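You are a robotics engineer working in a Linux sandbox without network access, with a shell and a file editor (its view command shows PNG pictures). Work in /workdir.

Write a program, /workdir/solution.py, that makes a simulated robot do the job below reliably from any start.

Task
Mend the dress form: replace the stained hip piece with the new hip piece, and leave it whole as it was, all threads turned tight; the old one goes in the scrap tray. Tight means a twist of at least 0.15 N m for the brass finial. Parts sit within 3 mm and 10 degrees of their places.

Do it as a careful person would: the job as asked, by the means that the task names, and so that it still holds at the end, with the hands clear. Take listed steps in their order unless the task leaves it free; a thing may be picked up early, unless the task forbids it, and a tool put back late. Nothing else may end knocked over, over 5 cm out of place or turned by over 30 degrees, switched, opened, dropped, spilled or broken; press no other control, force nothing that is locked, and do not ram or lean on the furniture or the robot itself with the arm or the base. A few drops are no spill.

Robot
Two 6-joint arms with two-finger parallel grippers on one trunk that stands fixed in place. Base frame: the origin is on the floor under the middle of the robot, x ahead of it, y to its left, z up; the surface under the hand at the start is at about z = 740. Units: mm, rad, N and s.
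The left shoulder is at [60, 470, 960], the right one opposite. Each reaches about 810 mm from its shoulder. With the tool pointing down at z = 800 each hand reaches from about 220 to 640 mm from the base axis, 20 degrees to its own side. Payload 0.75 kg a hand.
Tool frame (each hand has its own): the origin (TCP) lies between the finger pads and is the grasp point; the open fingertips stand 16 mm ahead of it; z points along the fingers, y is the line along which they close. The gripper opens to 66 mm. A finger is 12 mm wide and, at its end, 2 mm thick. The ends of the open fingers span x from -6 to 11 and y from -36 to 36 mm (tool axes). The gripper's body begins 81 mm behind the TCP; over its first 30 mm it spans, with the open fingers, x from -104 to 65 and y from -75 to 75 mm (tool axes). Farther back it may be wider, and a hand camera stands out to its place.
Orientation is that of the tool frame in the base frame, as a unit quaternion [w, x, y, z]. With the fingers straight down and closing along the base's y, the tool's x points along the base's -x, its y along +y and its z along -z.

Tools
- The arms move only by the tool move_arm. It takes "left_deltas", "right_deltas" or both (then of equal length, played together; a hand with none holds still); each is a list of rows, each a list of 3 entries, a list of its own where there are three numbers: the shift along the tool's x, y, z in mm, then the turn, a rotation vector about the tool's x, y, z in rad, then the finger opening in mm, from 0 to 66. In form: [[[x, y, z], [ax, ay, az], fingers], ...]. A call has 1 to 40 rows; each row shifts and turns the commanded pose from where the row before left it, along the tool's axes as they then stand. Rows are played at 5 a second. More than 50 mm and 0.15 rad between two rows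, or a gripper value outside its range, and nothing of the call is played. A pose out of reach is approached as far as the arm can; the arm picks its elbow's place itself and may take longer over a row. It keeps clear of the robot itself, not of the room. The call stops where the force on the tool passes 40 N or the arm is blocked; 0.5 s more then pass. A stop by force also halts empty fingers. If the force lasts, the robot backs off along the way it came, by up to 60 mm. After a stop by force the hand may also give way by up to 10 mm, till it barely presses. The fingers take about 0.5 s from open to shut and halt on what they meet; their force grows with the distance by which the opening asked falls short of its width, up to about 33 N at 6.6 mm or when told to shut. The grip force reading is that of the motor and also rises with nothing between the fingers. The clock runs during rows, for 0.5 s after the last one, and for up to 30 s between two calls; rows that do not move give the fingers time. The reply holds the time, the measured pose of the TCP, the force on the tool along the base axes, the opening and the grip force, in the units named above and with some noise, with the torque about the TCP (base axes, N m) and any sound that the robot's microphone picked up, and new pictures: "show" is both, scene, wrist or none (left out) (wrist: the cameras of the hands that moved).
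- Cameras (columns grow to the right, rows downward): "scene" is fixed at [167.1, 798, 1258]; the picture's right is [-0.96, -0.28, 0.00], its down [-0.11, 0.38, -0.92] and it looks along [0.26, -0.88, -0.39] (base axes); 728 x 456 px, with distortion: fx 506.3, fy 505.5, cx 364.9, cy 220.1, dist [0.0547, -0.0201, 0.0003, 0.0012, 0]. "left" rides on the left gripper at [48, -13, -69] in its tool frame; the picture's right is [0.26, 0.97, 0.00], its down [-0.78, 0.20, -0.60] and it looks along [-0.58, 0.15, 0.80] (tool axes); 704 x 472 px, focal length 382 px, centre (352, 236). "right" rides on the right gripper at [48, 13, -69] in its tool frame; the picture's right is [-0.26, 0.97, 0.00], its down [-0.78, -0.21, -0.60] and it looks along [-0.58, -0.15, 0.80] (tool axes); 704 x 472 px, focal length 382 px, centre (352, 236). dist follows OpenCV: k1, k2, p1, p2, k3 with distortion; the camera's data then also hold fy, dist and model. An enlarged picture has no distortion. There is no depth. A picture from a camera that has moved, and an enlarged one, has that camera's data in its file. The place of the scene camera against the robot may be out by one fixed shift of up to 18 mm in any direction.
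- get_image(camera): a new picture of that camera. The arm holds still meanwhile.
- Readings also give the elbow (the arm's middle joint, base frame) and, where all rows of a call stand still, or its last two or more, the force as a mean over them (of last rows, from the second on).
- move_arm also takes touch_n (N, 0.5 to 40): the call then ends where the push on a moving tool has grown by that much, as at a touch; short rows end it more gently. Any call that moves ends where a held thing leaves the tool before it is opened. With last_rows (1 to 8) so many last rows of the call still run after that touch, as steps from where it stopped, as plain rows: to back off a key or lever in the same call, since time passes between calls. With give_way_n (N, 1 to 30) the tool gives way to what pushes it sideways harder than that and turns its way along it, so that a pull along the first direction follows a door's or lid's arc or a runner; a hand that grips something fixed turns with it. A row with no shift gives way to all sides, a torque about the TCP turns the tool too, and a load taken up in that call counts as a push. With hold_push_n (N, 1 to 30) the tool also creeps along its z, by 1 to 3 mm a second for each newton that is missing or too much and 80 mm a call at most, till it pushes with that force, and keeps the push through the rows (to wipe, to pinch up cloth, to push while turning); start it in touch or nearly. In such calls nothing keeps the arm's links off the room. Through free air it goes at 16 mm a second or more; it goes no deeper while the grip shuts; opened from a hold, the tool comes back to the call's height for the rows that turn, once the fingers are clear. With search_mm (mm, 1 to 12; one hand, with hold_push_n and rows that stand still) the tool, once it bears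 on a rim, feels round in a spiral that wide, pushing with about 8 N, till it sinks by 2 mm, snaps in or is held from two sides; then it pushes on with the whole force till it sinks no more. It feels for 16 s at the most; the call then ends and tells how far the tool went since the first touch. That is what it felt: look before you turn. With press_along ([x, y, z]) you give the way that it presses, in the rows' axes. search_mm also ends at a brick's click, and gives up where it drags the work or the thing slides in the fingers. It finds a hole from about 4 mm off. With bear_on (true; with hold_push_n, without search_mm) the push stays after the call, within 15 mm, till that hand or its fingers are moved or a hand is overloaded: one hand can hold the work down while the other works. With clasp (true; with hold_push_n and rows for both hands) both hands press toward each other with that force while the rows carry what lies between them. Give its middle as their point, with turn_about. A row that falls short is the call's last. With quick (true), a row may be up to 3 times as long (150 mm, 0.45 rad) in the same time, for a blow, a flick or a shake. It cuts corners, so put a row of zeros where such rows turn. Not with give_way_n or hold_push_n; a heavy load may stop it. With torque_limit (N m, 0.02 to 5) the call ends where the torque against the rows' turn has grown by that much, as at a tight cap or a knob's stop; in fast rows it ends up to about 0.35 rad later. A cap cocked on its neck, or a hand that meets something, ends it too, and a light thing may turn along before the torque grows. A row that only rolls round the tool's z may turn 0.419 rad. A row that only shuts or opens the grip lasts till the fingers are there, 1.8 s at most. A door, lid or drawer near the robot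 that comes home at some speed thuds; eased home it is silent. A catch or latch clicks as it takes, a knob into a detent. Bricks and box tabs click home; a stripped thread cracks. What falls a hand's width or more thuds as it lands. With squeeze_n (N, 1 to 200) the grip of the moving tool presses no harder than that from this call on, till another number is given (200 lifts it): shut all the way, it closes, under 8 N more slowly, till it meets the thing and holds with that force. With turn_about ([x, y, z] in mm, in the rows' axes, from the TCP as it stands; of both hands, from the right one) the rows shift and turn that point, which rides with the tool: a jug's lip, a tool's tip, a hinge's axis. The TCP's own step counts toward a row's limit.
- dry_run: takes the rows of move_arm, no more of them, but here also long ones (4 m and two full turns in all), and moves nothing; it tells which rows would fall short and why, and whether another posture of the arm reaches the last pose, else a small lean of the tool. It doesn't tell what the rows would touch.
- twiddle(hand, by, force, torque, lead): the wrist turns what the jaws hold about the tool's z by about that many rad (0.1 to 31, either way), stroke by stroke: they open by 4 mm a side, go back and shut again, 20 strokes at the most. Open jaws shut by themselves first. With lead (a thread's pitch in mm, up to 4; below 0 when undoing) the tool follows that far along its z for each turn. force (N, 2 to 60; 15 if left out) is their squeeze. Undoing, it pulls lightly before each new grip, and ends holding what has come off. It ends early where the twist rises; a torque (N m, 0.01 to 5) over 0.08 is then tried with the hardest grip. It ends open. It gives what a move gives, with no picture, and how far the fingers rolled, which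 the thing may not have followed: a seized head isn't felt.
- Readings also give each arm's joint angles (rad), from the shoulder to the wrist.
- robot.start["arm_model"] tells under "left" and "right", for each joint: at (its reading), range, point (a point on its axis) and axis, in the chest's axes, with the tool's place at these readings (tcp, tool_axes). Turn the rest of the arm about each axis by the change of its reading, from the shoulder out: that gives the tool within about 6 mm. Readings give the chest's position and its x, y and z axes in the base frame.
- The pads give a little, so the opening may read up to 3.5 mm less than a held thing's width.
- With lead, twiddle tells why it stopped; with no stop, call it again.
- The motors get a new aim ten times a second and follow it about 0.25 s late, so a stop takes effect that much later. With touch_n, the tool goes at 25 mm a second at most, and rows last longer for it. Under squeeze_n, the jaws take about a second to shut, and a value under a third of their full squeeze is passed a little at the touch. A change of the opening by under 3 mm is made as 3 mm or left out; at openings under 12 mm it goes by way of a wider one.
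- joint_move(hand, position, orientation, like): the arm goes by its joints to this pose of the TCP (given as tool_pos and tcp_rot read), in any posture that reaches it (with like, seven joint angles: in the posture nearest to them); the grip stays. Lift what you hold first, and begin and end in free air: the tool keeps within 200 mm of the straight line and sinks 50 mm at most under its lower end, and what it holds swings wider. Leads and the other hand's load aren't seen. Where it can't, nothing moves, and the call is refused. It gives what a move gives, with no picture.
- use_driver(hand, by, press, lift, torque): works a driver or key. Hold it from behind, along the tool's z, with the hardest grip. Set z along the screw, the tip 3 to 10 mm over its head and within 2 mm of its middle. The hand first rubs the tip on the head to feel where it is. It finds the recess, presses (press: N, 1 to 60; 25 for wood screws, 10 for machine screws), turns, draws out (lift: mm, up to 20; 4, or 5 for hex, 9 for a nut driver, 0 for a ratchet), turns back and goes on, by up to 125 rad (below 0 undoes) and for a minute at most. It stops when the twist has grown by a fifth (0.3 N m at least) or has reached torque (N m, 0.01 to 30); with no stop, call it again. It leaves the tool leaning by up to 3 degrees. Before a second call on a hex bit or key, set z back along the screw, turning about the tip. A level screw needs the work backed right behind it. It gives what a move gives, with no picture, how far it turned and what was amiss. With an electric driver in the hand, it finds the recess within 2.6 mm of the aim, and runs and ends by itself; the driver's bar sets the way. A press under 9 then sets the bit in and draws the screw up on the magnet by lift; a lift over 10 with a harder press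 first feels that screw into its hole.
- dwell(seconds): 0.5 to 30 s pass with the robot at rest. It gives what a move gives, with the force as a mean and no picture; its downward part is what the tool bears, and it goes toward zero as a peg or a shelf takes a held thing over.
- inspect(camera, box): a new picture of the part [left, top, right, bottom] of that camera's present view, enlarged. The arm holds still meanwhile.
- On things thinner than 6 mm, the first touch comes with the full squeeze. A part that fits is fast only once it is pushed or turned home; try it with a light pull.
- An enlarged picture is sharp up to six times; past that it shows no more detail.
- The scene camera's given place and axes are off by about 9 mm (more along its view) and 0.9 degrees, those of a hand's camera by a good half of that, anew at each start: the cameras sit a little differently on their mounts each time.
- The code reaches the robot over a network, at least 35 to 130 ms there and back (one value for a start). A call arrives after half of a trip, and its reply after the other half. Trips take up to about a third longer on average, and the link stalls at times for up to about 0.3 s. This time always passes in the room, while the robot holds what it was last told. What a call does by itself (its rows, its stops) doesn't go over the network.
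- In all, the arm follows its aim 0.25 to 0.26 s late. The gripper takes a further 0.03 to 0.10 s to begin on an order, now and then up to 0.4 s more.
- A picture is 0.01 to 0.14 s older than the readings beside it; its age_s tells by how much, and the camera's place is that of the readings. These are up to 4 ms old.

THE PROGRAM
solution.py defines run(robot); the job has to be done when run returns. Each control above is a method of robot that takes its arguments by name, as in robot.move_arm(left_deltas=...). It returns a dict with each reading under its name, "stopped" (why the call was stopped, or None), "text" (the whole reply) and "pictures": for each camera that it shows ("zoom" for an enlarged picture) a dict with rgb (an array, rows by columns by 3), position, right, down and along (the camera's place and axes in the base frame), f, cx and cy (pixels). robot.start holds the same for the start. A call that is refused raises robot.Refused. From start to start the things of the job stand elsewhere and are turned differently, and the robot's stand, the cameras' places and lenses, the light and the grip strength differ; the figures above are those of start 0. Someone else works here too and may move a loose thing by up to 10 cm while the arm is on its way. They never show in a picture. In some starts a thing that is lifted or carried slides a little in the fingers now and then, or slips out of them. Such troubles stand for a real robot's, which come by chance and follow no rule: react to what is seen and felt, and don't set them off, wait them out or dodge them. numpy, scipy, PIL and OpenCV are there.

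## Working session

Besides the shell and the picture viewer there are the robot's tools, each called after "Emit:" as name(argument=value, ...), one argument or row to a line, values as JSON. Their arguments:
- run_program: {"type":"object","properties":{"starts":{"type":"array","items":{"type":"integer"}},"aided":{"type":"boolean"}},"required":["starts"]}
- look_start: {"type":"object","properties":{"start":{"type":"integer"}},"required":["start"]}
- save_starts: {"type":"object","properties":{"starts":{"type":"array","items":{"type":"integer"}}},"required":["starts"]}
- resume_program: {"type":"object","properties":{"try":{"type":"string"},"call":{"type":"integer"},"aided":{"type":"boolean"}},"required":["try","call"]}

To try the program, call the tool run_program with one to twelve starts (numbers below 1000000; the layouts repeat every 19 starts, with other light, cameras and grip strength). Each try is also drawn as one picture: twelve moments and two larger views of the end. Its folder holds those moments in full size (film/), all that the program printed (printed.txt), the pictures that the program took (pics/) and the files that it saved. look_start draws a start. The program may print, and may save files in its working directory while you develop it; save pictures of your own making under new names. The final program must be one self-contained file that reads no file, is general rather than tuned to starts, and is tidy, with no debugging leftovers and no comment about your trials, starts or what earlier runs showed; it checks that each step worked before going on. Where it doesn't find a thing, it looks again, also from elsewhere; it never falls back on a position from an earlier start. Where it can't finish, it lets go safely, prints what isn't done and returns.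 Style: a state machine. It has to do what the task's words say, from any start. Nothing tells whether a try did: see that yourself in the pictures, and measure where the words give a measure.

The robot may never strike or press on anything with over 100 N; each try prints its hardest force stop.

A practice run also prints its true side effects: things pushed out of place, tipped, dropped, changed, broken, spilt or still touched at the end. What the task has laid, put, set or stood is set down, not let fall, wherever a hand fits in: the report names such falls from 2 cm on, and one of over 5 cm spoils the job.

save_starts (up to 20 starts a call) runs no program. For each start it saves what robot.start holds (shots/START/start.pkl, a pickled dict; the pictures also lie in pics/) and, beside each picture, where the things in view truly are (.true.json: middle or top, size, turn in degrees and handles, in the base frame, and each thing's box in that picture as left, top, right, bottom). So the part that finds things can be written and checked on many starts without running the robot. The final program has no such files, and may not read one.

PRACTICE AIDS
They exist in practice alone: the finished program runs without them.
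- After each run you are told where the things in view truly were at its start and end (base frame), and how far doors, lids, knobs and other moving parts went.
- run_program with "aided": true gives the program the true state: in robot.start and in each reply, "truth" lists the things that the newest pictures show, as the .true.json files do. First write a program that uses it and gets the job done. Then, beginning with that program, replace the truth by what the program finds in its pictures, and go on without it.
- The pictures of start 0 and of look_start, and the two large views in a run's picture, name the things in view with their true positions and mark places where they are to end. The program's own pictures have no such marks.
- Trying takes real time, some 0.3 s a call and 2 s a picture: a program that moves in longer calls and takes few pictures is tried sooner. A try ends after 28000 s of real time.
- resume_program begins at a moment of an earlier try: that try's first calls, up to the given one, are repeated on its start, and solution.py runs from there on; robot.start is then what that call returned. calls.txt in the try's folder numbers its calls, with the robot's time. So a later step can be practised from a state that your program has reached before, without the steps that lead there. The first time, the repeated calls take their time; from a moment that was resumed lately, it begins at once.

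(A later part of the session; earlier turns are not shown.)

```bash
cd /workdir; cat src/a_head.py src/b_shapes.py
```

```text
"""Mends the dress form: swaps the stained hip piece for the new one.

The arms first calibrate themselves from their own pictures. Parts are then
found by fitting their shapes to those pictures, and a state machine takes the
form apart and builds it up again, checking every step.

Units: mm, rad, N, s; angles named azimuth, dip and roll are in degrees.
"""
import contextlib
import copy
import enum
import functools
import heapq
import itertools
import random

import cv2
import numpy as np
from scipy import ndimage, sparse
from scipy.spatial import ConvexHull, KDTree
from scipy.spatial.transform import Rotation

HANDS = ("left", "right")
UP = np.array([0.0, 0.0, 1.0])
TABLE_Z = 740.0


# ---------------------------------------------------------------- geometry

def rot_axis(a, i, j):
    R = np.zeros(np.shape(a) + (3, 3))
    R[..., i, i] = R[..., j, j] = np.cos(a)
    R[..., j, i] = np.sin(a)
    R[..., i, j] = -R[..., j, i]
    R[..., 3 - i - j, 3 - i - j] = 1.0
    return R


def rot_z(a):
    return rot_axis(a, 0, 1)


def rot_y(a):
    return rot_axis(a, 2, 0)


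def rot_exp(v):
    return Rotation.from_rotvec(v).as_matrix()


def rot_log(R):
    return Rotation.from_matrix(R).as_rotvec()


def unit(v):
    return v / np.maximum(np.linalg.norm(v, axis=-1, keepdims=True), 1e-9)


def wrap(a, period=2 * np.pi):
    return (a + period / 2) % period - period / 2


def nearest_rotation(M):
    U, _, Vt = np.linalg.svd(np.asarray(M, float))
    return U @ Vt


def cross_matrices(v):
    return np.cross(np.eye(3), v[..., None, :])


def lever(p):
    """Turns a small shift and turn about the origin into the same about p."""
    return np.block([[np.eye(3), -cross_matrices(p)], [np.zeros((3, 3)), np.eye(3)]])


def aim(azimuth, dip, roll=0.0):
    """Tool axes that point to an azimuth and dip; with no roll the camera is below."""
    return rot_z(np.radians(azimuth)) @ rot_y(np.radians(90 + dip)) @ rot_z(np.radians(roll))


def level(azimuth):
    return rot_z(np.radians(azimuth))[:, 0]


def heading(v):
    return np.degrees(np.arctan2(v[1], v[0]))


def from_segment(points, a, b):
    """Distance of points from the segment between a and b."""
    t = np.clip((points - a) @ (b - a) / max((b - a) @ (b - a), 1e-9), 0, 1)
    return np.linalg.norm(points - a - t[..., None] * (b - a), axis=-1)


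def cube(middle, half):
    """The middles of a cube's faces."""
    return middle + half * np.r_[np.eye(3), -np.eye(3)]


def thinned(points, cell):
    """One row for each cell of a grid in space."""
    return points[np.unique(np.round(points[:, :3] / cell), axis=0, return_index=True)[1]]


class Pose:
    """A rigid transform: place p and axes R (as columns)."""

    def __init__(self, p=(0.0, 0.0, 0.0), R=np.eye(3)):
        self.p, self.R = np.array(p, float), np.array(R, float)

    def __matmul__(self, other):
        return Pose(self.p + self.R @ other.p, self.R @ other.R)

    def __call__(self, points):
        return np.asarray(points, float) @ self.R.T + self.p

    def inv(self):
        return Pose(-self.R.T @ self.p, self.R.T)

    def shifted(self, d):
        return Pose(self.p + d, self.R)

    def raised(self, dz):
        return self.shifted(dz * UP)

    def spun(self, angle):
        """Turned round its own z."""
        return Pose(self.p, self.R @ rot_z(angle))

    def backed(self, distance):
        return self.shifted(-distance * self.R[:, 2])

    def nudged(self, d):
        """Shifted by d[:3] and turned on the spot by d[3:], both in the outer axes."""
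        return Pose(self.p + d[:3], rot_exp(d[3:]) @ self.R)

    def to(self, other):
        """The nudge that leads to the other pose."""
        return np.r_[other.p - self.p, rot_log(other.R @ self.R.T)]

    def tilt(self):
        return np.degrees(np.arccos(np.clip(self.R[2, 2], -1, 1)))

    def yaw(self):
        return np.arctan2(self.R[1, 0] - self.R[0, 1], self.R[0, 0] + self.R[1, 1])


# -------------------------------------------------------------- kinematics

UPPER_ARM, ELBOW_OFFSET, FOREARM, HAND_LENGTH = 300.0, 59.55, 300.0, 199.75
JOINT_LOW = np.array([-3.054, -1.815, 0.3, -3.054, -1.833, -3.054])
JOINT_HIGH = np.array([3.054, 1.222, 3.107, 3.054, 2.199, 3.054])
JOINT_GIVE = np.array([0.0028, 0.0022, 0.0028, 0.008, 0.006, 0.08])  # rad for each N m

# How an arm differs from its drawing, with the spread to be expected: joint zeros,
# camera shift, camera turn, shoulder shift, shoulder lean, link lengths.
FAULT_SPREAD = np.r_[[0.035] * 6, [6.0] * 3, [0.009] * 3, [1.2] * 3, [0.002] * 2, [0.6] * 2]


def within_limits(q, margin=0.08):
    return ((q > JOINT_LOW + margin) & (q < JOINT_HIGH - margin)).all(-1)


class Chain:
    """One arm's kinematics, as its motors read it and as it truly is."""

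    def __init__(self, hand, start):
        self.side = side = 1.0 if hand == "left" else -1.0
        self.shoulder = np.add(start["arm_model"][hand]["point"][1], np.round(start["chest position"]))
        self.signs = np.array([-side, 1, 1, -side, 1, -side])
        self.mount = Pose([47.8, -12.6 * side, -69.35], nearest_rotation(np.transpose(
            [[0.2560 * side, 0.9667, 0.0], [-0.7763, 0.2056 * side, -0.5960], [-0.5762, 0.1526 * side, 0.8030]])))
        self.faults = np.zeros(len(FAULT_SPREAD))

    def links(self, q, stretch=(0.0, 0.0)):
        """Elbow, wrist, tool point and tool axes for one or many sets of joint angles."""
        q = np.moveaxis(q, -1, 0)
        upper = rot_z(q[0]) @ rot_y(q[1])
        fore = upper @ rot_y(q[2])
        elbow = self.shoulder + upper @ [ELBOW_OFFSET, 0, UPPER_ARM + stretch[0]]
        wrist = elbow + (FOREARM + stretch[1]) * fore[..., 2]
        R = fore @ rot_z(q[3]) @ rot_y(q[4]) @ rot_z(q[5])
        return elbow, wrist, wrist + HAND_LENGTH * R[..., 2], R

    def read_pose(self, q):
        return Pose(*self.links(q)[2:])

    def angles(self, p, R, bend):
        """Joint angles for rows of places and axes, with the wrist bent to one side; NaN out of reach."""
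        x, y, z = (p - HAND_LENGTH * R[:, :, 2] - self.shoulder).T
        upper, kink = np.hypot(ELBOW_OFFSET, UPPER_ARM), np.arctan2(ELBOW_OFFSET, UPPER_ARM)
        c = (x * x + y * y + z * z - upper ** 2 - FOREARM ** 2) / (2 * upper * FOREARM)
        elbow = np.arccos(np.where(np.abs(c) <= 1, c, np.nan))
        waist = np.arctan2(y, x)
        shoulder = np.arctan2(np.hypot(x, y), z) - kink - np.arctan2(FOREARM * np.sin(elbow), upper + FOREARM * c)
        M = ((rot_z(waist) @ rot_y(shoulder + elbow + kink)).transpose(0, 2, 1) @ R).transpose(1, 2, 0)
        return np.array([waist, shoulder, elbow + kink, np.arctan2(bend * M[1, 2], bend * M[0, 2]),
                         bend * np.arccos(np.clip(M[2, 2], -1, 1)), np.arctan2(bend * M[2, 1], -bend * M[2, 0])]).T

    def true_pose(self, q, faults=None):
        f = self.faults if faults is None else faults
        tool = Pose(*self.links(q + f[:6], f[17:19])[2:])
        lean = rot_exp([f[15], f[16], 0.0])
        return Pose(self.shoulder + f[12:15] + lean @ (tool.p - self.shoulder), lean @ tool.R)

    def camera_mount(self, faults=None):
        f = self.faults if faults is None else faults
        return self.mount.nudged(f[6:12])

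    def camera_pose(self, q, faults=None):
        return self.true_pose(q, faults) @ self.camera_mount(faults)

    def joints_for(self, poses, bend):
        """Rows of joint readings at which the tool truly has these poses."""
        f = self.faults
        lean = rot_exp([f[15], f[16], 0.0])
        p = self.shoulder + (np.reshape([pose.p for pose in poses], (-1, 3)) - self.shoulder - f[12:15]) @ lean
        R = lean.T @ np.reshape([pose.R for pose in poses], (-1, 3, 3))
        return self.angles(2 * p - self.links(self.angles(p, R, bend), f[17:19])[2], R, bend) - f[:6]

    def bend(self, q):
        return 1.0 if q[4] + self.faults[4] >= 0 else -1.0

    def wrist_bend(self, q):
        """How far the wrist is from straight, as read or in truth."""
        return min(abs(q[4]), abs(q[4] + self.faults[4]))

    def postures(self, poses):
        """Pairs of a pose's number and joint readings, well inside their limits, that give it."""
        found = np.concatenate([self.joints_for(poses, bend) for bend in (1, -1)])
        return [(k % len(poses), found[k]) for k in np.flatnonzero(within_limits(found))]

    def looking(self, dip, roll):
        """The tool pose at which the camera, at the origin, has a free view along x and down by dip."""
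        mount = self.camera_mount()
        sight = rot_z(np.radians(roll)) @ mount.R @ unit(np.array([0.0, -0.2, 1.0]))
        sine = np.clip(np.sin(np.radians(dip)) / np.hypot(sight[0], sight[2]), -1, 1)
        lean = np.arcsin(sine) - np.arctan2(sight[0], sight[2])
        R = aim(-heading(rot_y(np.pi / 2 + lean) @ sight), np.degrees(lean), roll)
        return Pose(-R @ mount.p, R)

    def jacobian(self, q):
        """Shift and turn of the tool for a turn of each joint."""
        elbow, wrist, tool, R = self.links(q)
        across = rot_z(q[0])[:, 1]
        bend = (rot_z(q[0]) @ rot_y(q[1] + q[2]) @ rot_z(q[3]))[:, 1]
        axes = np.array([UP, across, across, unit(wrist - elbow), bend, R[:, 2]])
        pivots = np.array([self.shoulder, self.shoulder, elbow, wrist, wrist, wrist])
        return np.c_[np.cross(axes, tool - pivots), axes].T

    def weight_torques(self, q):
        """Rough torque of the arm's own weight on each joint, in N m."""
        elbow, wrist, tool, _ = self.links(q)
        J = self.jacobian(q)
        masses = [(7.8, (self.shoulder + elbow) / 2, 2), (8.8, elbow + 0.57 * (wrist - elbow), 3),
                  (8.8, wrist + 0.43 * (tool - wrist), 6)]
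        return sum(-1e-3 * weight * (J[2] + np.cross(J[3:].T, at - tool)[:, 2]) * (np.arange(6) < carried_by)
                   for weight, at, carried_by in masses)

    def sag(self, q):
        """How far each joint hangs beyond its command."""
        return self.weight_torques(q) * JOINT_GIVE

    def stiction(self, q):
        """How far each joint trails a command that moves."""
        return np.array([0.005, 0.0017, 0.0013, 0.0026, 0.002, 0.0048]) + 0.62 * np.abs(self.sag(q))


# ------------------------------------------------------------------ shapes

def span_inside(normals, offsets, start, way):
    """The part of each segment start + t * way (t from 0 to 1) that lies behind all planes."""
    rate = way @ normals.T
    t = (offsets - start @ normals.T) / np.where(np.abs(rate) < 1e-9, 1e-9, rate)
    entering = rate <= -1e-9
    return np.where(entering, t, 0.0).max(1).clip(min=0.0), np.where(entering, 1.0, t).min(1).clip(max=1.0)


class Hull:
    """A convex solid round its corners."""

    def __init__(self, corners):
        self.corners = np.array(corners, float)
        hull = ConvexHull(self.corners)
        planes = np.unique(hull.equations.round(6), axis=0)
        self.normals, self.offsets, self.faces = planes[:, :3], -planes[:, 3], self.corners[hull.simplices]

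    def skin(self):
        shares = np.array([(i, j, 30 - i - j) for i in range(31) for j in range(31 - i)]) / 30
        cell = max(10.0, np.ptp(self.corners, axis=0).max() / 20)
        return np.r_[self.corners, thinned((shares @ self.faces).reshape(-1, 3), cell)]

    def distance(self, points):
        return (self.normals @ points.T - self.offsets[:, None]).max(0)

    def hides(self, points, eye, slack):
        enter, leave = span_inside(self.normals, self.offsets - slack, points, eye - points)
        return enter < leave

    def outline(self, eye):
        return np.zeros((0, 7))


def box(xs, ys, zs):
    return Hull(list(itertools.product(xs, ys, zs)))


class Loft:
    """An upright solid with oval sections.

    Its rows hold height, half length (x), half width (y) and the chest's swell towards -y.
    Rows of two make it round.
    """

    def __init__(self, rows, squareness=2.0, step=2.5, chest=(0.0, 1.0)):
        self.rows = np.array([(*row, row[1], 0.0) if len(row) == 2 else (*row, 0.0)[:4] for row in rows], float)
        self.squareness, self.step, self.chest = squareness, step, chest
        levels = np.concatenate([np.linspace(a[0] + 0.02, b[0] - 0.02, int(np.linalg.norm(b - a) / step) + 2)
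                                 for a, b in zip(self.rows, self.rows[1:])])[:, None]
        turn = np.linspace(0, 2 * np.pi, 61)
        self.grid = self.surface(levels, turn)
        self.normals = unit(np.cross(self.surface(levels, turn + 0.01) - self.surface(levels, turn - 0.01),
                                     self.surface(levels + 0.01, turn) - self.grid))
        self.corners = self.grid[:, ::5].reshape(-1, 3)
        self.bounds = box(*zip(self.grid.min((0, 1)), self.grid.max((0, 1))))

    def raised(self, dz):
        return Loft(self.rows + [dz, 0, 0, 0], self.squareness, self.step, self.chest)

    def skin(self):
        lid = [self.grid[-1] * [scale, scale, 1.0] for scale in np.linspace(0, 0.8, 5)]
        return thinned(np.concatenate([*self.grid[::-1], *lid]), 5.0)

    def column(self, k, z):
        return np.interp(z, self.rows[:, 0], self.rows[:, k])

    def half_width(self, x, y, z):
        if not self.rows[:, 3].any():
            return self.column(2, z)
        middle, breadth = self.chest
        swell = np.exp(-((x - middle) / breadth) ** 2) + np.exp(-((x + middle) / breadth) ** 2)
        return self.column(2, z) + (y < 0) * self.column(3, z) * swell

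    def surface(self, z, turn):
        c, s = np.cos(turn), np.sin(turn)
        scale = (np.abs(c) ** self.squareness + np.abs(s) ** self.squareness) ** (-1 / self.squareness)
        x = self.column(1, z) * c * scale
        return np.stack(np.broadcast_arrays(x, self.half_width(x, s, z) * s * scale, z), -1)

    def distance(self, points):
        x, y, z = np.moveaxis(points, -1, 0)
        n = self.squareness
        size = (np.abs(x / self.column(1, z)) ** n + np.abs(y / self.half_width(x, y, z)) ** n + 1e-9) ** (1 / n)
        radial = (np.hypot(x, y) + 1e-3) * (1 - 1 / size)
        axial = np.maximum(self.rows[0, 0] - z, z - self.rows[-1, 0])
        return np.where((radial > 0) & (axial > 0), np.hypot(radial, axial), np.maximum(radial, axial))

    def hides(self, points, eye, slack):
        enter, leave = span_inside(self.bounds.normals, self.bounds.offsets, points, eye - points)
        hidden = enter < leave
        t = np.linspace(enter[hidden], leave[hidden], 26)[1:-1, :, None]
        hidden[hidden] = (self.distance(points[hidden] + t * (eye - points[hidden])) < -slack).any(0)
        return hidden

    def outline(self, eye):
        """Marks along the silhouette."""
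        facing = ((eye - self.grid) * self.normals).sum(-1)
        both = np.concatenate([self.grid, self.normals], -1)
        found = []
        for f, v in ((facing, both), (facing.T[::2], both.transpose(1, 0, 2)[::2])):
            i, j = np.nonzero(f[:, :-1] * f[:, 1:] < 0)
            found.append(v[i, j] + (f[i, j] / (f[i, j] - f[i, j + 1]))[:, None] * (v[i, j + 1] - v[i, j]))
        found = thinned(np.concatenate(found), self.step)
        return np.c_[found[:, :3], unit(np.cross(found[:, 3:], eye - found[:, :3])), np.zeros(len(found))]

    def rim(self, z, scale=1.0):
        return curve(self.surface(z, np.linspace(0, 2 * np.pi, 121)) * [scale, scale, 1.0], self.step)

    def seam(self, turn):
        return curve(self.surface(self.rows[:, 0], turn) + 0.15 * rot_z(turn)[:, 0], self.step, width=0.8)


def curve(corners, step, width=0.0):
    """Marks along a polyline: place, tangent and, for a dark line instead of an edge, its width."""
    corners = np.array(corners, float)
    length = np.r_[0, np.cumsum(np.linalg.norm(np.diff(corners, axis=0), axis=1))]
    count = max(int(length[-1] / step), 1)
    at = (np.arange(count) + 0.5) * length[-1] / count
    before, after = (np.transpose([np.interp(at + d, length, c) for c in corners.T]) for d in (-0.2, 0.2))
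    return np.c_[(before + after) / 2, unit(after - before), np.full(count, width)]


def oblong(half_x, half_y, z, step, corner=0.6):
    """Marks along a level rectangle, short of its corners."""
    a, b = half_x - corner, half_y - corner
    return np.concatenate([curve([(s * x0, s * y0, z), (s * x1, s * y1, z)], step) for s in (1, -1)
                           for x0, y0, x1, y1 in ((-a, half_y, a, half_y), (half_x, -b, half_x, b))])


def circle(radius, z, step):
    return curve(rot_z(np.linspace(0, 2 * np.pi, 121)) @ [radius, 0.0, z], step)


class Shape:
    """Solids and the edges and lines that show on them; it looks the same after a turn by period."""

    def __init__(self, solids, marks=(), period=2 * np.pi):
        self.solids, self.period = solids, period
        self.marks = np.concatenate([np.zeros((0, 7)), *marks])
        self.corners = np.concatenate([s.corners for s in solids])
        self.middle = (self.corners.min(0) + self.corners.max(0)) / 2
        self.radius = np.linalg.norm(self.corners - self.middle, axis=1).max()
        self.height = self.corners[:, 2].max()

    def skin(self):
        """Points all over the surface."""
        return np.concatenate([s.skin() for s in self.solids])

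    def distance(self, points):
        return np.min([s.distance(points) for s in self.solids], axis=0)

    def hides(self, points, eye, slack):
        return np.any([s.hides(points, eye, slack) for s in self.solids], axis=0)

    def contour(self, eye):
        """The marks that show from there."""
        marks = np.concatenate([self.marks, *(s.outline(eye) for s in self.solids)])
        return marks[~self.hides(marks[:, :3], eye, 0.35)]

    @functools.lru_cache(maxsize=None)
    def sketch(self, towards):
        """A few of the marks that show from afar in that direction."""
        marks = self.contour(self.middle + 400 * unit(np.array(towards)))
        return marks[np.linspace(0, len(marks) - 1, 48).astype(int)].astype(np.float32)

    def resting(self, R, z):
        """The pose with these axes that has the middle over the origin and the lowest point at z."""
        return Pose([*-(R @ self.middle)[:2], z - (self.corners @ R[2]).min()], R)


class Body:
    """A shape at a place."""

    def __init__(self, name, shape, pose=None):
        self.name, self.shape, self.pose = name, shape, pose

    def at(self, pose):
        return Body(self.name, self.shape, pose)

    @property
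    def middle(self):
        return self.pose(self.shape.middle)

    @property
    def corners(self):
        return self.pose(self.shape.corners)

    def distance(self, points):
        return self.shape.distance(self.pose.inv()(points))

    def hides(self, points, eye, slack=0.0):
        sight = points - eye
        along = np.clip(sight @ (self.middle - eye) / np.maximum((sight ** 2).sum(1), 1e-9), 0, 1)
        near = np.linalg.norm(eye + along[:, None] * sight - self.middle, axis=1) < self.shape.radius - slack
        if near.any():
            inverse = self.pose.inv()
            near[near] = self.shape.hides(inverse(points[near]), inverse(eye), slack)
        return near


@functools.lru_cache(maxsize=None)
def hand_shape(opening, with_camera=False):
    """The gripper in tool axes."""
    fingers = [Hull([(x, side * (opening / 2 + y), z) for z, xs, ys in (
        (15.5, (-2, 9), (0, 2)), (-48, (-27, 25), (5.5, 29)), (-75, (-21, 21), (7, 29))) for x in xs for y in ys])
        for side in (1, -1)]
    body = [box((-21, 28), (-78, 78), (-104, -72)), box((-38, 28), (-32, 32), (-230, -104)),
            box((-116, -38), (-24, 24), (-141, -95))]
    return Shape(fingers + body + [box((28, 67), (-25, 25), (-104, -76))] * with_camera)


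# ------------------------------------------------------------ the things

SLOT, SLOT_MOUTH = (6.4, 3.4), (8.4, 5.4)
POST_TOP, STUD_TOP = 206.5, 221.0


def seams(loft):
    return [loft.seam(turn) for turn in (0, 1.02, np.pi - 1.02, np.pi, np.pi + 1.02, -1.02)]


def hip_shape():
    body = Loft([(0, 40.1, 27.5), (6, 40.6, 28.05), (12, 40.9, 28.3), (20, 40.2, 28.0), (30, 38.3, 26.65),
                 (40, 34.45, 24.1), (50, 31.0, 21.9), (62, 27.5, 20.0)], 2.26, 3.0)
    return Shape([body], [body.rim(0), body.rim(62), *seams(body), oblong(*SLOT, 62, 1.5),
                          oblong(*SLOT_MOUTH, 0, 2.5)], np.pi)


def bust_shape():
    body = Loft([(0, 28.0, 20.6), (10, 29.6, 20.4, 0.45), (20, 31.6, 21.0, 2.3), (28, 33.4, 21.5, 6.6),
                 (35, 35.0, 21.7, 9.8), (42, 35.95, 21.6, 8.9), (52, 37.5, 20.7, 4.7), (62.3, 40.6, 18.2, 0.9),
                 (66.9, 39.8, 16.9), (70.4, 36.6, 15.7), (76.4, 24.35, 13.9), (81, 16.55, 13.0), (84.9, 13.8, 12.8),
                 (88, 13.2, 13.0)], 2.26, 3.0, (13.6, 12.1))
    belt = Loft([(0.57, 28.2, 20.5), (5.0, 29.0, 21.0)], 2.26, 3.0)
    return Shape([body, belt], [belt.rim(0.57), belt.rim(5.0), body.rim(88), *seams(body), oblong(*SLOT, 88, 1.5),
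                                oblong(*SLOT_MOUTH, 0, 2.5)])


def ring_shape():
    body = Loft([(0, 14.4), (1.25, 15.45), (8.2, 15.35), (10, 14.1)], step=1.6)
    return Shape([body], [body.rim(0), body.rim(10), circle(7.45, 0, 1.3), circle(7.45, 10, 1.3)], 0.0)


def finial_shape():
    body = Loft([(0, 11.05), (1.75, 10.9), (4.7, 6.3), (8, 5.8), (12.3, 12.1), (21.4, 12.3), (25, 11.7),
                 (29.5, 7.5), (32, 1.9)], step=1.3)
    return Shape([body], [*(body.rim(z) for z in (0, 1.75, 4.7, 8)), circle(3.2, 0, 1.3)], 0.0)


def stand_shape():
    base = Loft([(0, 55.6), (14.5, 55.8), (15.3, 54.6), (21.5, 20), (28.3, 6)], step=4.0)
    stem, collar = Loft([(28.3, 5.8), (43.7, 5.8)]), Loft([(43.7, 17.8), (48, 17.8)])
    post = Loft([(48, 5.85, 2.9), (POST_TOP, 5.85, 2.9)], 12, 3.0)
    stud = Loft([(POST_TOP, 2.8), (219.6, 2.8), (STUD_TOP, 2.0)], step=1.0)
    return Shape([base, stem, collar, post, stud], [base.rim(0), base.rim(14.5), collar.rim(43.7), collar.rim(48),
                                                    oblong(5.85, 2.9, POST_TOP, 1.2), stud.rim(STUD_TOP)])


def tray_shape():
    sides = ((-85, -82), (82, 85))
    walls = [box(s, (-85, 85), (0, 35)) for s in sides] + [box((-85, 85), s, (0, 35)) for s in sides]
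    return Shape([box((-85, 85), (-85, 85), (0, 4)), *walls],
                 [oblong(85, 85, 35, 6.0, 14), oblong(82, 82, 4, 6.0, 14), oblong(85, 85, 0, 6.0, 14)], np.pi / 2)


def board_shape():
    return Shape([box((-75, 75), (-80, 80), (0, 12))], [oblong(75, 80, 12, 6.0), oblong(67, 72, 12, 6.0)], np.pi)


def table_shape():
    return Shape([box((-381, 381), (-610, 610), (-20, 0))], [oblong(381, 610, 0, 10.0)], np.pi)


def leaflet_shape():
    face = np.array([(-210, -96, 3), (210, -96, 3), (210, 53, 263), (-210, 53, 263)])
    return Shape([Hull(np.r_[face, face + [0, 3, -2]])], [curve(face[[k, k - 1]], 10.0) for k in range(4)])


@functools.lru_cache(maxsize=None)
def stacked(*layers):
    """One shape made of (shape, height) layers."""
    return Shape([solid.raised(z) for shape, z in layers for solid in shape.solids],
                 [shape.marks + z * np.eye(7)[2] for shape, z in layers])
```

```bash
cd /workdir; cat src/g_scene.py
```

```text
# ------------------------------------------------------------------ the scene

# Postures of the left arm, high over the table; the right arm mirrors them.
HOME = np.array([0.0, -0.51, 1.87, 0.0, 1.5, 0.3])
SURVEY = np.array([[0.0, -0.51, 1.87, 0.22, 1.64, 1.34], [0.28, 0.47, 0.82, -0.83, 1.69, -2.09],
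                   [0.09, -0.19, 1.53, -0.74, 1.94, -0.53], [-1.0, -0.14, 1.66, 0.07, 1.47, -1.24],
                   [-1.14, 0.08, 1.43, 0.8, 1.92, 0.79], [-1.04, -0.14, 1.6, 0.37, 0.95, 2.47],
                   [-0.39, 0.11, 1.41, 0.08, 1.35, 2.46], [-0.29, -0.64, 2.0, 0.35, 1.37, 1.5]])
WORK_AREA = np.array([(160.0, -650.0), (800.0, 650.0)])
HOVER, LIFT = 28.0, 50.0  # a part's height over the stud, and over the table, when it is carried off
SEEN, CLEARLY_SEEN = 0.3, 0.55  # shares of a thing's marks that lie on edges
GATES = (80, 40, 16, 6, 2)  # px by which matched picture points may be off, as the calibration gets better
OWN_EYE = 0.25  # a hand is that much surer of its own camera's place than of the other's


class Lost(Trouble):
    """A thing is not where it was thought to be."""

    def __init__(self, body):
        super().__init__(f"the {body.name} is not where it was")
        self.body = body


class Hopeless(Trouble):
    """Trying again is unlikely to help."""


class Part(Body):
    """A piece of the form, with heights of its foot over the stand's.

    It has to find its way on at entry, slides down to rest, and belongs at seat.
    Toppled, it lies turned one way or the other by one of the falls.
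    """

    def __init__(self, name, shape, grips, falls, entry, rest, seat=None):
        super().__init__(name, shape)
        self.grips, self.entry, self.rest, self.seat = grips, entry, rest, seat or rest
        self.lies = [rot_exp(side * np.radians(fall)) for fall in falls for side in (1, -1)]

    def turns(self):
        """The turns after which it looks the same."""
        return np.arange(0, 6.28, max(self.shape.period, np.pi / 12))

    def doubt(self, shift, rise, tilt, yaw):
        """The turn of a round part on its end doesn't show, and is left alone."""
        return spread(shift, rise, tilt, yaw if self.shape.period or abs(self.pose.R[2, 2]) < 0.85 else 0.0)


class Grip:
    """A tool pose in a part's axes, with the width between the pads and how little it is liked."""

    PAD, SQUEEZE = np.array([1.5, 0.0, 10.0]), 28.0

    def __init__(self, height, azimuth, dip, width, penalty=0.0):
        R = aim(azimuth, dip)
        self.pose = Pose(height * UP - R @ self.PAD, R)
        self.dip, self.width, self.penalty = dip, width, penalty
        self.stands_up = azimuth % 90 == 0 and 25 < dip < 56
        self.opening = min(width + 20.0, OPEN)
        self.backoff = 45.0 if width < 35 else 75.0

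    def as_held(self, carry):
        grip = copy.copy(self)
        grip.pose = carry.inv()
        return grip


def grips_of(*kinds):
    """Each kind gives the pads' height on the part, their width there, azimuths, dips and a penalty."""
    return [Grip(height, azimuth, dip, width, penalty + 10 * k)
            for height, width, azimuths, dips, penalty in kinds for azimuth in azimuths for k, dip in enumerate(dips)]


# Grips that a part's symmetry repeats are listed once. The dearer ones are for parts that have fallen over.
FALLEN = (33, 50, 15, -5, -25, -48)
HIP_GRIPS = grips_of((30, 53, [0], (33, 28, 39), 0), (48, 46, [0], (20, 47, 14, 53), 60),
                     (38, 50, [0], (60, 75, 90), 40), (30, 53, [0], FALLEN[2:], 900),
                     (56, 60, [90], FALLEN, 1000), (56, 58, [68, 112], FALLEN, 1100))
BUST_GRIPS = grips_of((13, 43, [0, 180], (38, 44), 0), (13, 44, [0, 180], (51, 58), 100),
                      (13, 43, [0, 180], FALLEN, 900), (13, 61, [90, 270], FALLEN, 1000),
                      (13, 60, [68, 112, 248, 292], FALLEN, 1100))
RING_GRIPS = grips_of((8, 30.5, [90], [90], 0), (9.3, 30.5, [90], [72], 10), (10, 30.5, [90], [62], 30),
                      (7, 30.5, [90], FALLEN, 1000))
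FINIAL_GRIPS = grips_of((16.5, 24, [90], (90, 72, 62), 0), (16.5, 24, [90], (*FALLEN, -135), 400))


def mirrored(arm, q):
    return q * np.where([1, 0, 0, 1, 0, 1], arm.chain.side, 1.0)


def awkwardness(q):
    """A cost for postures near a joint's limit, a straight elbow or a straight wrist."""
    room = np.minimum(q - JOINT_LOW, JOINT_HIGH - q)
    return 300 * (np.maximum(0.3 - room, 0).sum() + max(0.7 - q[2], 0) / 2 + 2 * max(0.45 - abs(q[4]), 0))


class Scene:
    """What is known of the things on the table, and the moves and looks that keep it known."""

    def __init__(self, rig):
        self.rig, self.floor, self.table_top = rig, TABLE_Z, None
        hip = hip_shape()
        self.stand, self.leaflet = Body("stand", stand_shape()), Body("leaflet", leaflet_shape())
        self.tray, self.board = Body("scrap tray", tray_shape()), Body("spare part board", board_shape())
        self.old, self.new = (Part(name, hip, HIP_GRIPS, [(99, 0, 0), (0, 106, 0)], STUD_TOP, 48.0)
                              for name in ("stained hip piece", "new hip piece"))
        self.bust = Part("bust piece", bust_shape(), BUST_GRIPS, [(90, 0, 0)], STUD_TOP, 110.0)
        self.ring = Part("neck ring", ring_shape(), RING_GRIPS, [(90, 0, 0)], POST_TOP, 198.0)
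        self.finial = Part("finial", finial_shape(), FINIAL_GRIPS, [(90, 0, 0)], STUD_TOP, 214.0, 208.0)
        self.stack = {part: part.seat for part in (self.old, self.bust, self.ring, self.finial)}
        self.bodies = [self.leaflet, self.stand, self.tray, self.board, self.new, *self.stack]

    # ---- what is where

    def carrier(self, body):
        """The stand and the parts that are seated on it count as one."""
        return self.stand if body in self.stack else body

    def whole(self, body):
        """The body as pictures show it."""
        if self.carrier(body) is not self.stand:
            return body
        layers = [(self.stand.shape, 0.0)] + [(part.shape, round(2 * z) / 2) for part, z in self.stack.items()]
        return Body(self.stand.name, stacked(*layers), self.stand.pose)

    def others(self, *bodies):
        apart = [self.carrier(body) for body in bodies]
        return [self.whole(b) for b in self.bodies if b.pose and b not in apart and b not in self.stack]

    def put(self, body, pose):
        if self.carrier(body) is self.stand:
            self.stand.pose = pose
            for part, z in self.stack.items():
                part.pose = pose and pose.raised(z)
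            return
        body.pose = pose
        for arm in self.rig.arms:
            if arm.held is body:
                arm.hold(body)

    def on_post(self, pose):
        x, y, z = self.stand.pose.inv()(pose.p)
        return np.hypot(x, y) < 12 and z > 40

    def rise(self, pose):
        """How far a part has to be lifted from there before it can be carried."""
        return max(self.stand.pose.p[2] + STUD_TOP + HOVER - pose.p[2], 0.0) if self.on_post(pose) else LIFT

    def height(self, part):
        return part.pose.p[2] - self.stand.pose.p[2]

    def seated(self, part):
        """Whether a part is all the way down on the post, and the right way round."""
        turned = part.shape.period and abs(wrap(part.pose.yaw() - self.stand.pose.yaw(), part.shape.period)) > 0.5
        return self.on_post(part.pose) and -4 < self.height(part) - part.seat < part.rest - part.seat + 3 and not turned

    def mount(self, part):
        """Counts a part to the form if it is seated."""
        if self.seated(part):
            self.stack[part] = np.clip(self.height(part), part.seat, part.rest)
            self.put(self.stand, self.stand.pose)

    def in_tray(self, part):
        corners = self.tray.pose.inv()(part.corners)
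        return np.abs(corners[:, :2]).max() < 86 and corners[:, 2].min() < 9

    # ---- getting about

    def space(self, arm, without=(), other_home=False):
        other = self.rig.other(arm)
        balls = [arm_points(other.chain, mirrored(other, HOME) if other_home else other.q, other.opening)]
        balls += [padded(b.pose(b.shape.skin), 0.0) for b in self.bodies if b.pose and b not in (*without, arm.held)]
        unseen = max((b.shape.height + 12 for b in self.bodies if b.pose is None), default=0.0)
        return Space(arm.chain, self.floor + unseen, np.concatenate(balls))

    def route(self, arm, q):
        return self.space(arm).route(arm.q, q, max(arm.opening, arm.jaws), arm.load)

    def go(self, arm, q, show=False):
        for _ in range(3):
            way = self.route(arm, q)
            if way is None:
                raise Trouble(f"the {arm.hand} arm finds no free way")
            legs = zip([arm.q, *way], way)
            with contextlib.suppress(OutOfReach):
                arm.follow([q for a, b in legs for q in eased(a, b, arm.chain, 0.6 if arm.held else 1.0)], show=show)
            if travel(arm.q, q) < 20:
                return
        raise Trouble(f"the {arm.hand} arm doesn't get where it should")

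    def go_home(self, arm):
        """If the way is barred, the other arm goes first."""
        for mover in (arm, self.rig.other(arm), arm):
            home = mirrored(mover, HOME)
            if travel(mover.q, home) > 20 and self.route(mover, home):
                self.go(mover, home)
            if travel(arm.q, mirrored(arm, HOME)) <= 20:
                return
        raise Trouble(f"the {arm.hand} arm can't get out of the way")

    def nearer(self, point):
        """The nearer of the free arms."""
        return min(self.rig.arms, key=lambda arm: (bool(arm.held), np.linalg.norm(point - arm.chain.shoulder)))

    # ---- looking

    def survey(self):
        """Pictures of the whole table from both hands."""
        views = []
        for arm in self.rig.arms:
            self.go_home(self.rig.other(arm))
            for q in SURVEY:
                self.go(arm, mirrored(arm, q), show=True)
                views.append(arm.look())
        return views

    def vantage(self, arm, target, size, distance, elevation, unlike=(), apart=60.0):
        """Takes the camera to a free view of a ball round the target, some degrees apart from earlier eyes."""
        options, sights = [], [unit(target - eye) for eye in unlike]
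        for dip, roll in itertools.product((elevation, min(elevation + 20, 70)), (0, 75, -75)):
            looking = arm.chain.looking(dip, roll)
            tries = [(aim(azimuth, dip)[:, 2], Pose(R=rot_z(np.radians(azimuth))) @ looking, farther)
                     for azimuth in range(0, 360, 15) for farther in (0, 60, 140)]
            poses = [pose.shifted(target - (distance + farther) * way) for way, pose, farther in tries]
            for k, q in arm.chain.postures(poses):
                way, _, farther = tries[k]
                alike = sum(max(apart - np.degrees(np.arccos(min(abs(way @ sight), 1))), 0) for sight in sights)
                cost = 3 * farther + 6 * (dip - elevation) + 25 * alike + awkwardness(q) + 0.25 * travel(arm.q, q)
                options.append((cost, target - (distance + farther) * way, q))
        space = self.space(arm)
        for _, eye, q in sorted(options, key=lambda option: option[0]):
            if (space.clearance(q, OPEN) > 22 and not space.blocks(eye, target + size * unit(eye - target))
                    and space.route(arm.q, q, OPEN)):
                arm.jaws = OPEN
                return self.go(arm, q, show=True)
        raise Trouble(f"the {arm.hand} arm finds no place to look from")

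    def look_round(self, arm, target, size, distance, elevation, count, apart=60.0, enlarged=True):
        views = []
        for _ in range(count):
            self.vantage(arm, target, size, distance, elevation, [v.camera.p for v in views], apart)
            views.append(arm.close_up(cube(target, size)) if enlarged else arm.look())
        return views

    def fit(self, spreads, views, reach, view_spread=1.0):
        """Moves the bodies to where the views show them. The first must be seen; the others may be hidden."""
        wholes = {body: self.whole(body) for body in spreads}
        fit = Fit({wholes[body]: spreads[body] for body in spreads}, views, self.others(*spreads), reach, view_spread)
        for k, (body, whole) in enumerate(wholes.items()):
            if fit.score(whole) < SEEN and (k == 0 or fit.in_sight(whole)):
                raise Lost(body)
        for body, whole in wholes.items():
            self.put(body, fit.pose(whole))

    def attitudes(self, body):
        """Groups of ways in which a thing may rest: the likeliest first, and for a part all others at the end."""
        shape = self.whole(body).shape
        step = np.clip(20 / shape.radius, 0.13, 0.35)

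        def turns(period, step):
            return rot_z(np.arange(0, max(period, step), step))

        def turned(period, lies, heights=(0,)):
            return [shape.resting(yaw @ R, self.floor + z)
                    for R, z, yaw in itertools.product(lies, heights, turns(period, step))]

        if not isinstance(self.whole(body), Part):
            return [turned(shape.period, [np.eye(3)])]
        leaning = [rot_exp(0.26 * level(azimuth)) for azimuth in range(0, 360, 60)]
        anyhow = [rot_y(tilt) @ spin for tilt in np.radians(range(20, 180, 20))
                  for spin in turns(shape.period, 0.35 / np.sin(tilt))]
        return [turned(shape.period, [np.eye(3)], (0, 12)) + turned(shape.period, leaning),
                turned(shape.period or np.pi, body.lies, (0, 10)) + turned(shape.period, [rot_y(np.pi)], (0, 12)),
                turned(2 * np.pi, anyhow, [2])]

    def find(self, body, views, around=None, within=170.0):
        """Searches the views for a thing, round a place or all over the table; tells whether it is there."""
        area = WORK_AREA if around is None else (around[:2] - within, around[:2] + within)
        shape, others = self.whole(body).shape, self.others(body)
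        tall = [other for other in others if other not in (self.tray, self.board)]
        doubt = spread(6, 5, 7, 12) if isinstance(self.whole(body), Part) else spread(10, 2, 0, 10)
        taken = [other.middle for other in others if isinstance(other, Part)]
        attitudes, hits = self.attitudes(body), []

        def guesses():
            yield [body.pose] if body.pose else []
            for group in attitudes[:2]:
                yield scan(shape, group, area, views, tall)
            places = np.array([pose(shape.middle) for _, pose in hits])
            for k, place in enumerate(places[:4] if attitudes[2:] else ()):
                if np.linalg.norm(places[:k] - place, axis=1).min(initial=np.inf) > 20:
                    near = place - shape.radius / 2, place + shape.radius / 2
                    yield scan(shape, attitudes[2], near, views, tall, places=1, each=5)

        for poses in guesses():
            for guess in (Body(body.name, shape, pose) for pose in poses):
                fit = Fit({guess: doubt}, views, others, np.clip(shape.radius / 8, 6, 25))
                if all(np.linalg.norm(fit.pose(guess)(shape.middle) - place) > 20 for place in taken):
                    hits.append((fit.score(guess), fit.pose(guess)))
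            hits.sort(key=lambda hit: -hit[0])
            if hits and hits[0][0] > CLEARLY_SEEN:
                break
        if not hits or hits[0][0] < SEEN:
            return False
        self.put(body, hits[0][1])
        return True

    def locate(self, body):
        """Takes a close look at a thing from two sides, which also settles how a loose part lies."""
        whole = self.whole(body)
        arm = self.nearer(whole.middle)
        self.go_home(self.rig.other(arm))
        views = self.look_round(arm, whole.middle, 10 + 1.1 * whole.shape.radius, 280, 45, 2)
        if not isinstance(whole, Part):
            self.fit({body: spread(5, 2, 0, 6)}, views, 8)
        elif not self.find(body, views, whole.middle, whole.shape.radius):
            raise Lost(body)
        elif body in (self.bust, self.ring):
            self.tell_sides(body, views, spread(3, 3, 4, 4))

    def search(self, body):
        """Looks for a thing round its last place, then all over the table, then in each quarter of it."""
        before = body.pose
        places = [np.r_[before.p[:2], self.floor]] if before else []
        places += [None] + [np.array([x, y, self.floor]) for y in (130, -130, 390, -390) for x in (300, 500)]
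        try:
            for place in places:
                self.put(body, None)
                if self.find(body, self.views_of(place), place):
                    if body is self.stand and before and np.cos(body.pose.yaw() - before.yaw()) < 0:
                        self.put(body, body.pose.spun(np.pi))
                    with contextlib.suppress(Lost):
                        return self.locate(body)
            raise Hopeless(f"the {body.name} is nowhere to be seen")
        finally:
            self.put(body, body.pose or before)

    def views_of(self, place):
        """Pictures of the table round a place or, with none given, of all of it."""
        if place is None:
            return self.survey()
        arm = self.nearer(place)
        self.go_home(self.rig.other(arm))
        return self.look_round(arm, place, 130, 330, 55, 4, 30, enlarged=False)

    def explore(self):
        """Calibrates the arms and finds all things."""
        calibration, views = Calibration(arm.chain for arm in self.rig.arms), []

        def calibrate(more, gates):
            views.extend(more)
            for view in more:
                calibration.add(view)
            return calibration.solve(gates)

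        views_at_start = [arm.look() for arm in self.rig.arms]
        if calibrate(views_at_start + self.survey(), GATES) < 150 and calibrate(self.survey(), GATES) < 150:
            raise Trouble("the pictures show too little to calibrate the arms")
        for body in (self.leaflet, self.stand, self.tray, self.board, self.new):
            near = self.board.pose.p if body is self.new else None
            if not self.find(body, views, near, 135):
                self.search(body)
        close = []
        for arm in self.rig.arms:
            self.go_home(self.rig.other(arm))
            close += self.look_round(arm, self.whole(self.stand).middle, 70, 260, 12, 4, 22, enlarged=False)
        calibrate(close, GATES[-3:])
        self.tell_sides(self.stand, close, spread(5, 3, 0, 6))
        self.floor = self.stand.pose.p[2]
        for body in (self.leaflet, self.tray, self.board):
            body.pose = body.pose.raised(self.floor - body.pose.p[2])
            self.fit({body: spread(5, 0.1, 0, 2)}, views, 8)
        self.fit({self.new: spread(5, 3, 2, 2)}, views, 8)
        self.find_table(views)

    def find_table(self, views):
        """The lowest and highest x and y of the top: what all fits of its edges agree on, and all that bears things."""
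        shape, others, tops = table_shape(), self.others(), []
        for pose in scan(shape, [Pose(self.floor * UP)], ((450, -250), (780, 250)), views, others):
            guess = Body("table", shape, pose)
            fit = Fit({guess: spread(10, 0.1, 0, 1)}, views, others, 20)
            if fit.score(guess) > 0.7 * SEEN:
                tops.append(guess.at(fit.pose(guess)).corners[:, :2])
        sure = [body.corners[:, :2] for body in (self.stand, self.tray, self.board)]
        if tops:
            sure.append([np.max([top.min(0) for top in tops], axis=0), np.min([top.max(0) for top in tops], axis=0)])
        self.table_top = np.concatenate(sure).min(0), np.concatenate(sure).max(0)

    def tell_sides(self, body, views, doubt):
        """The bust and the form look much the same from behind, the ring from below: keeps the better of both fits."""
        whole, found = self.whole(body), []
        over = Pose(whole.shape.height * UP, rot_y(np.pi)) if whole is self.ring else Pose().spun(np.pi)
        for guess in (whole.at(whole.pose), whole.at(whole.pose @ over)):
            fit = Fit({guess: doubt}, views, self.others(body), min(whole.shape.radius / 5, 8))
            found.append((fit.score(guess), fit.pose(guess)))
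        score, pose = max(found, key=lambda hit: hit[0])
        if score < SEEN:
            raise Lost(body)
        self.put(body, pose)
```

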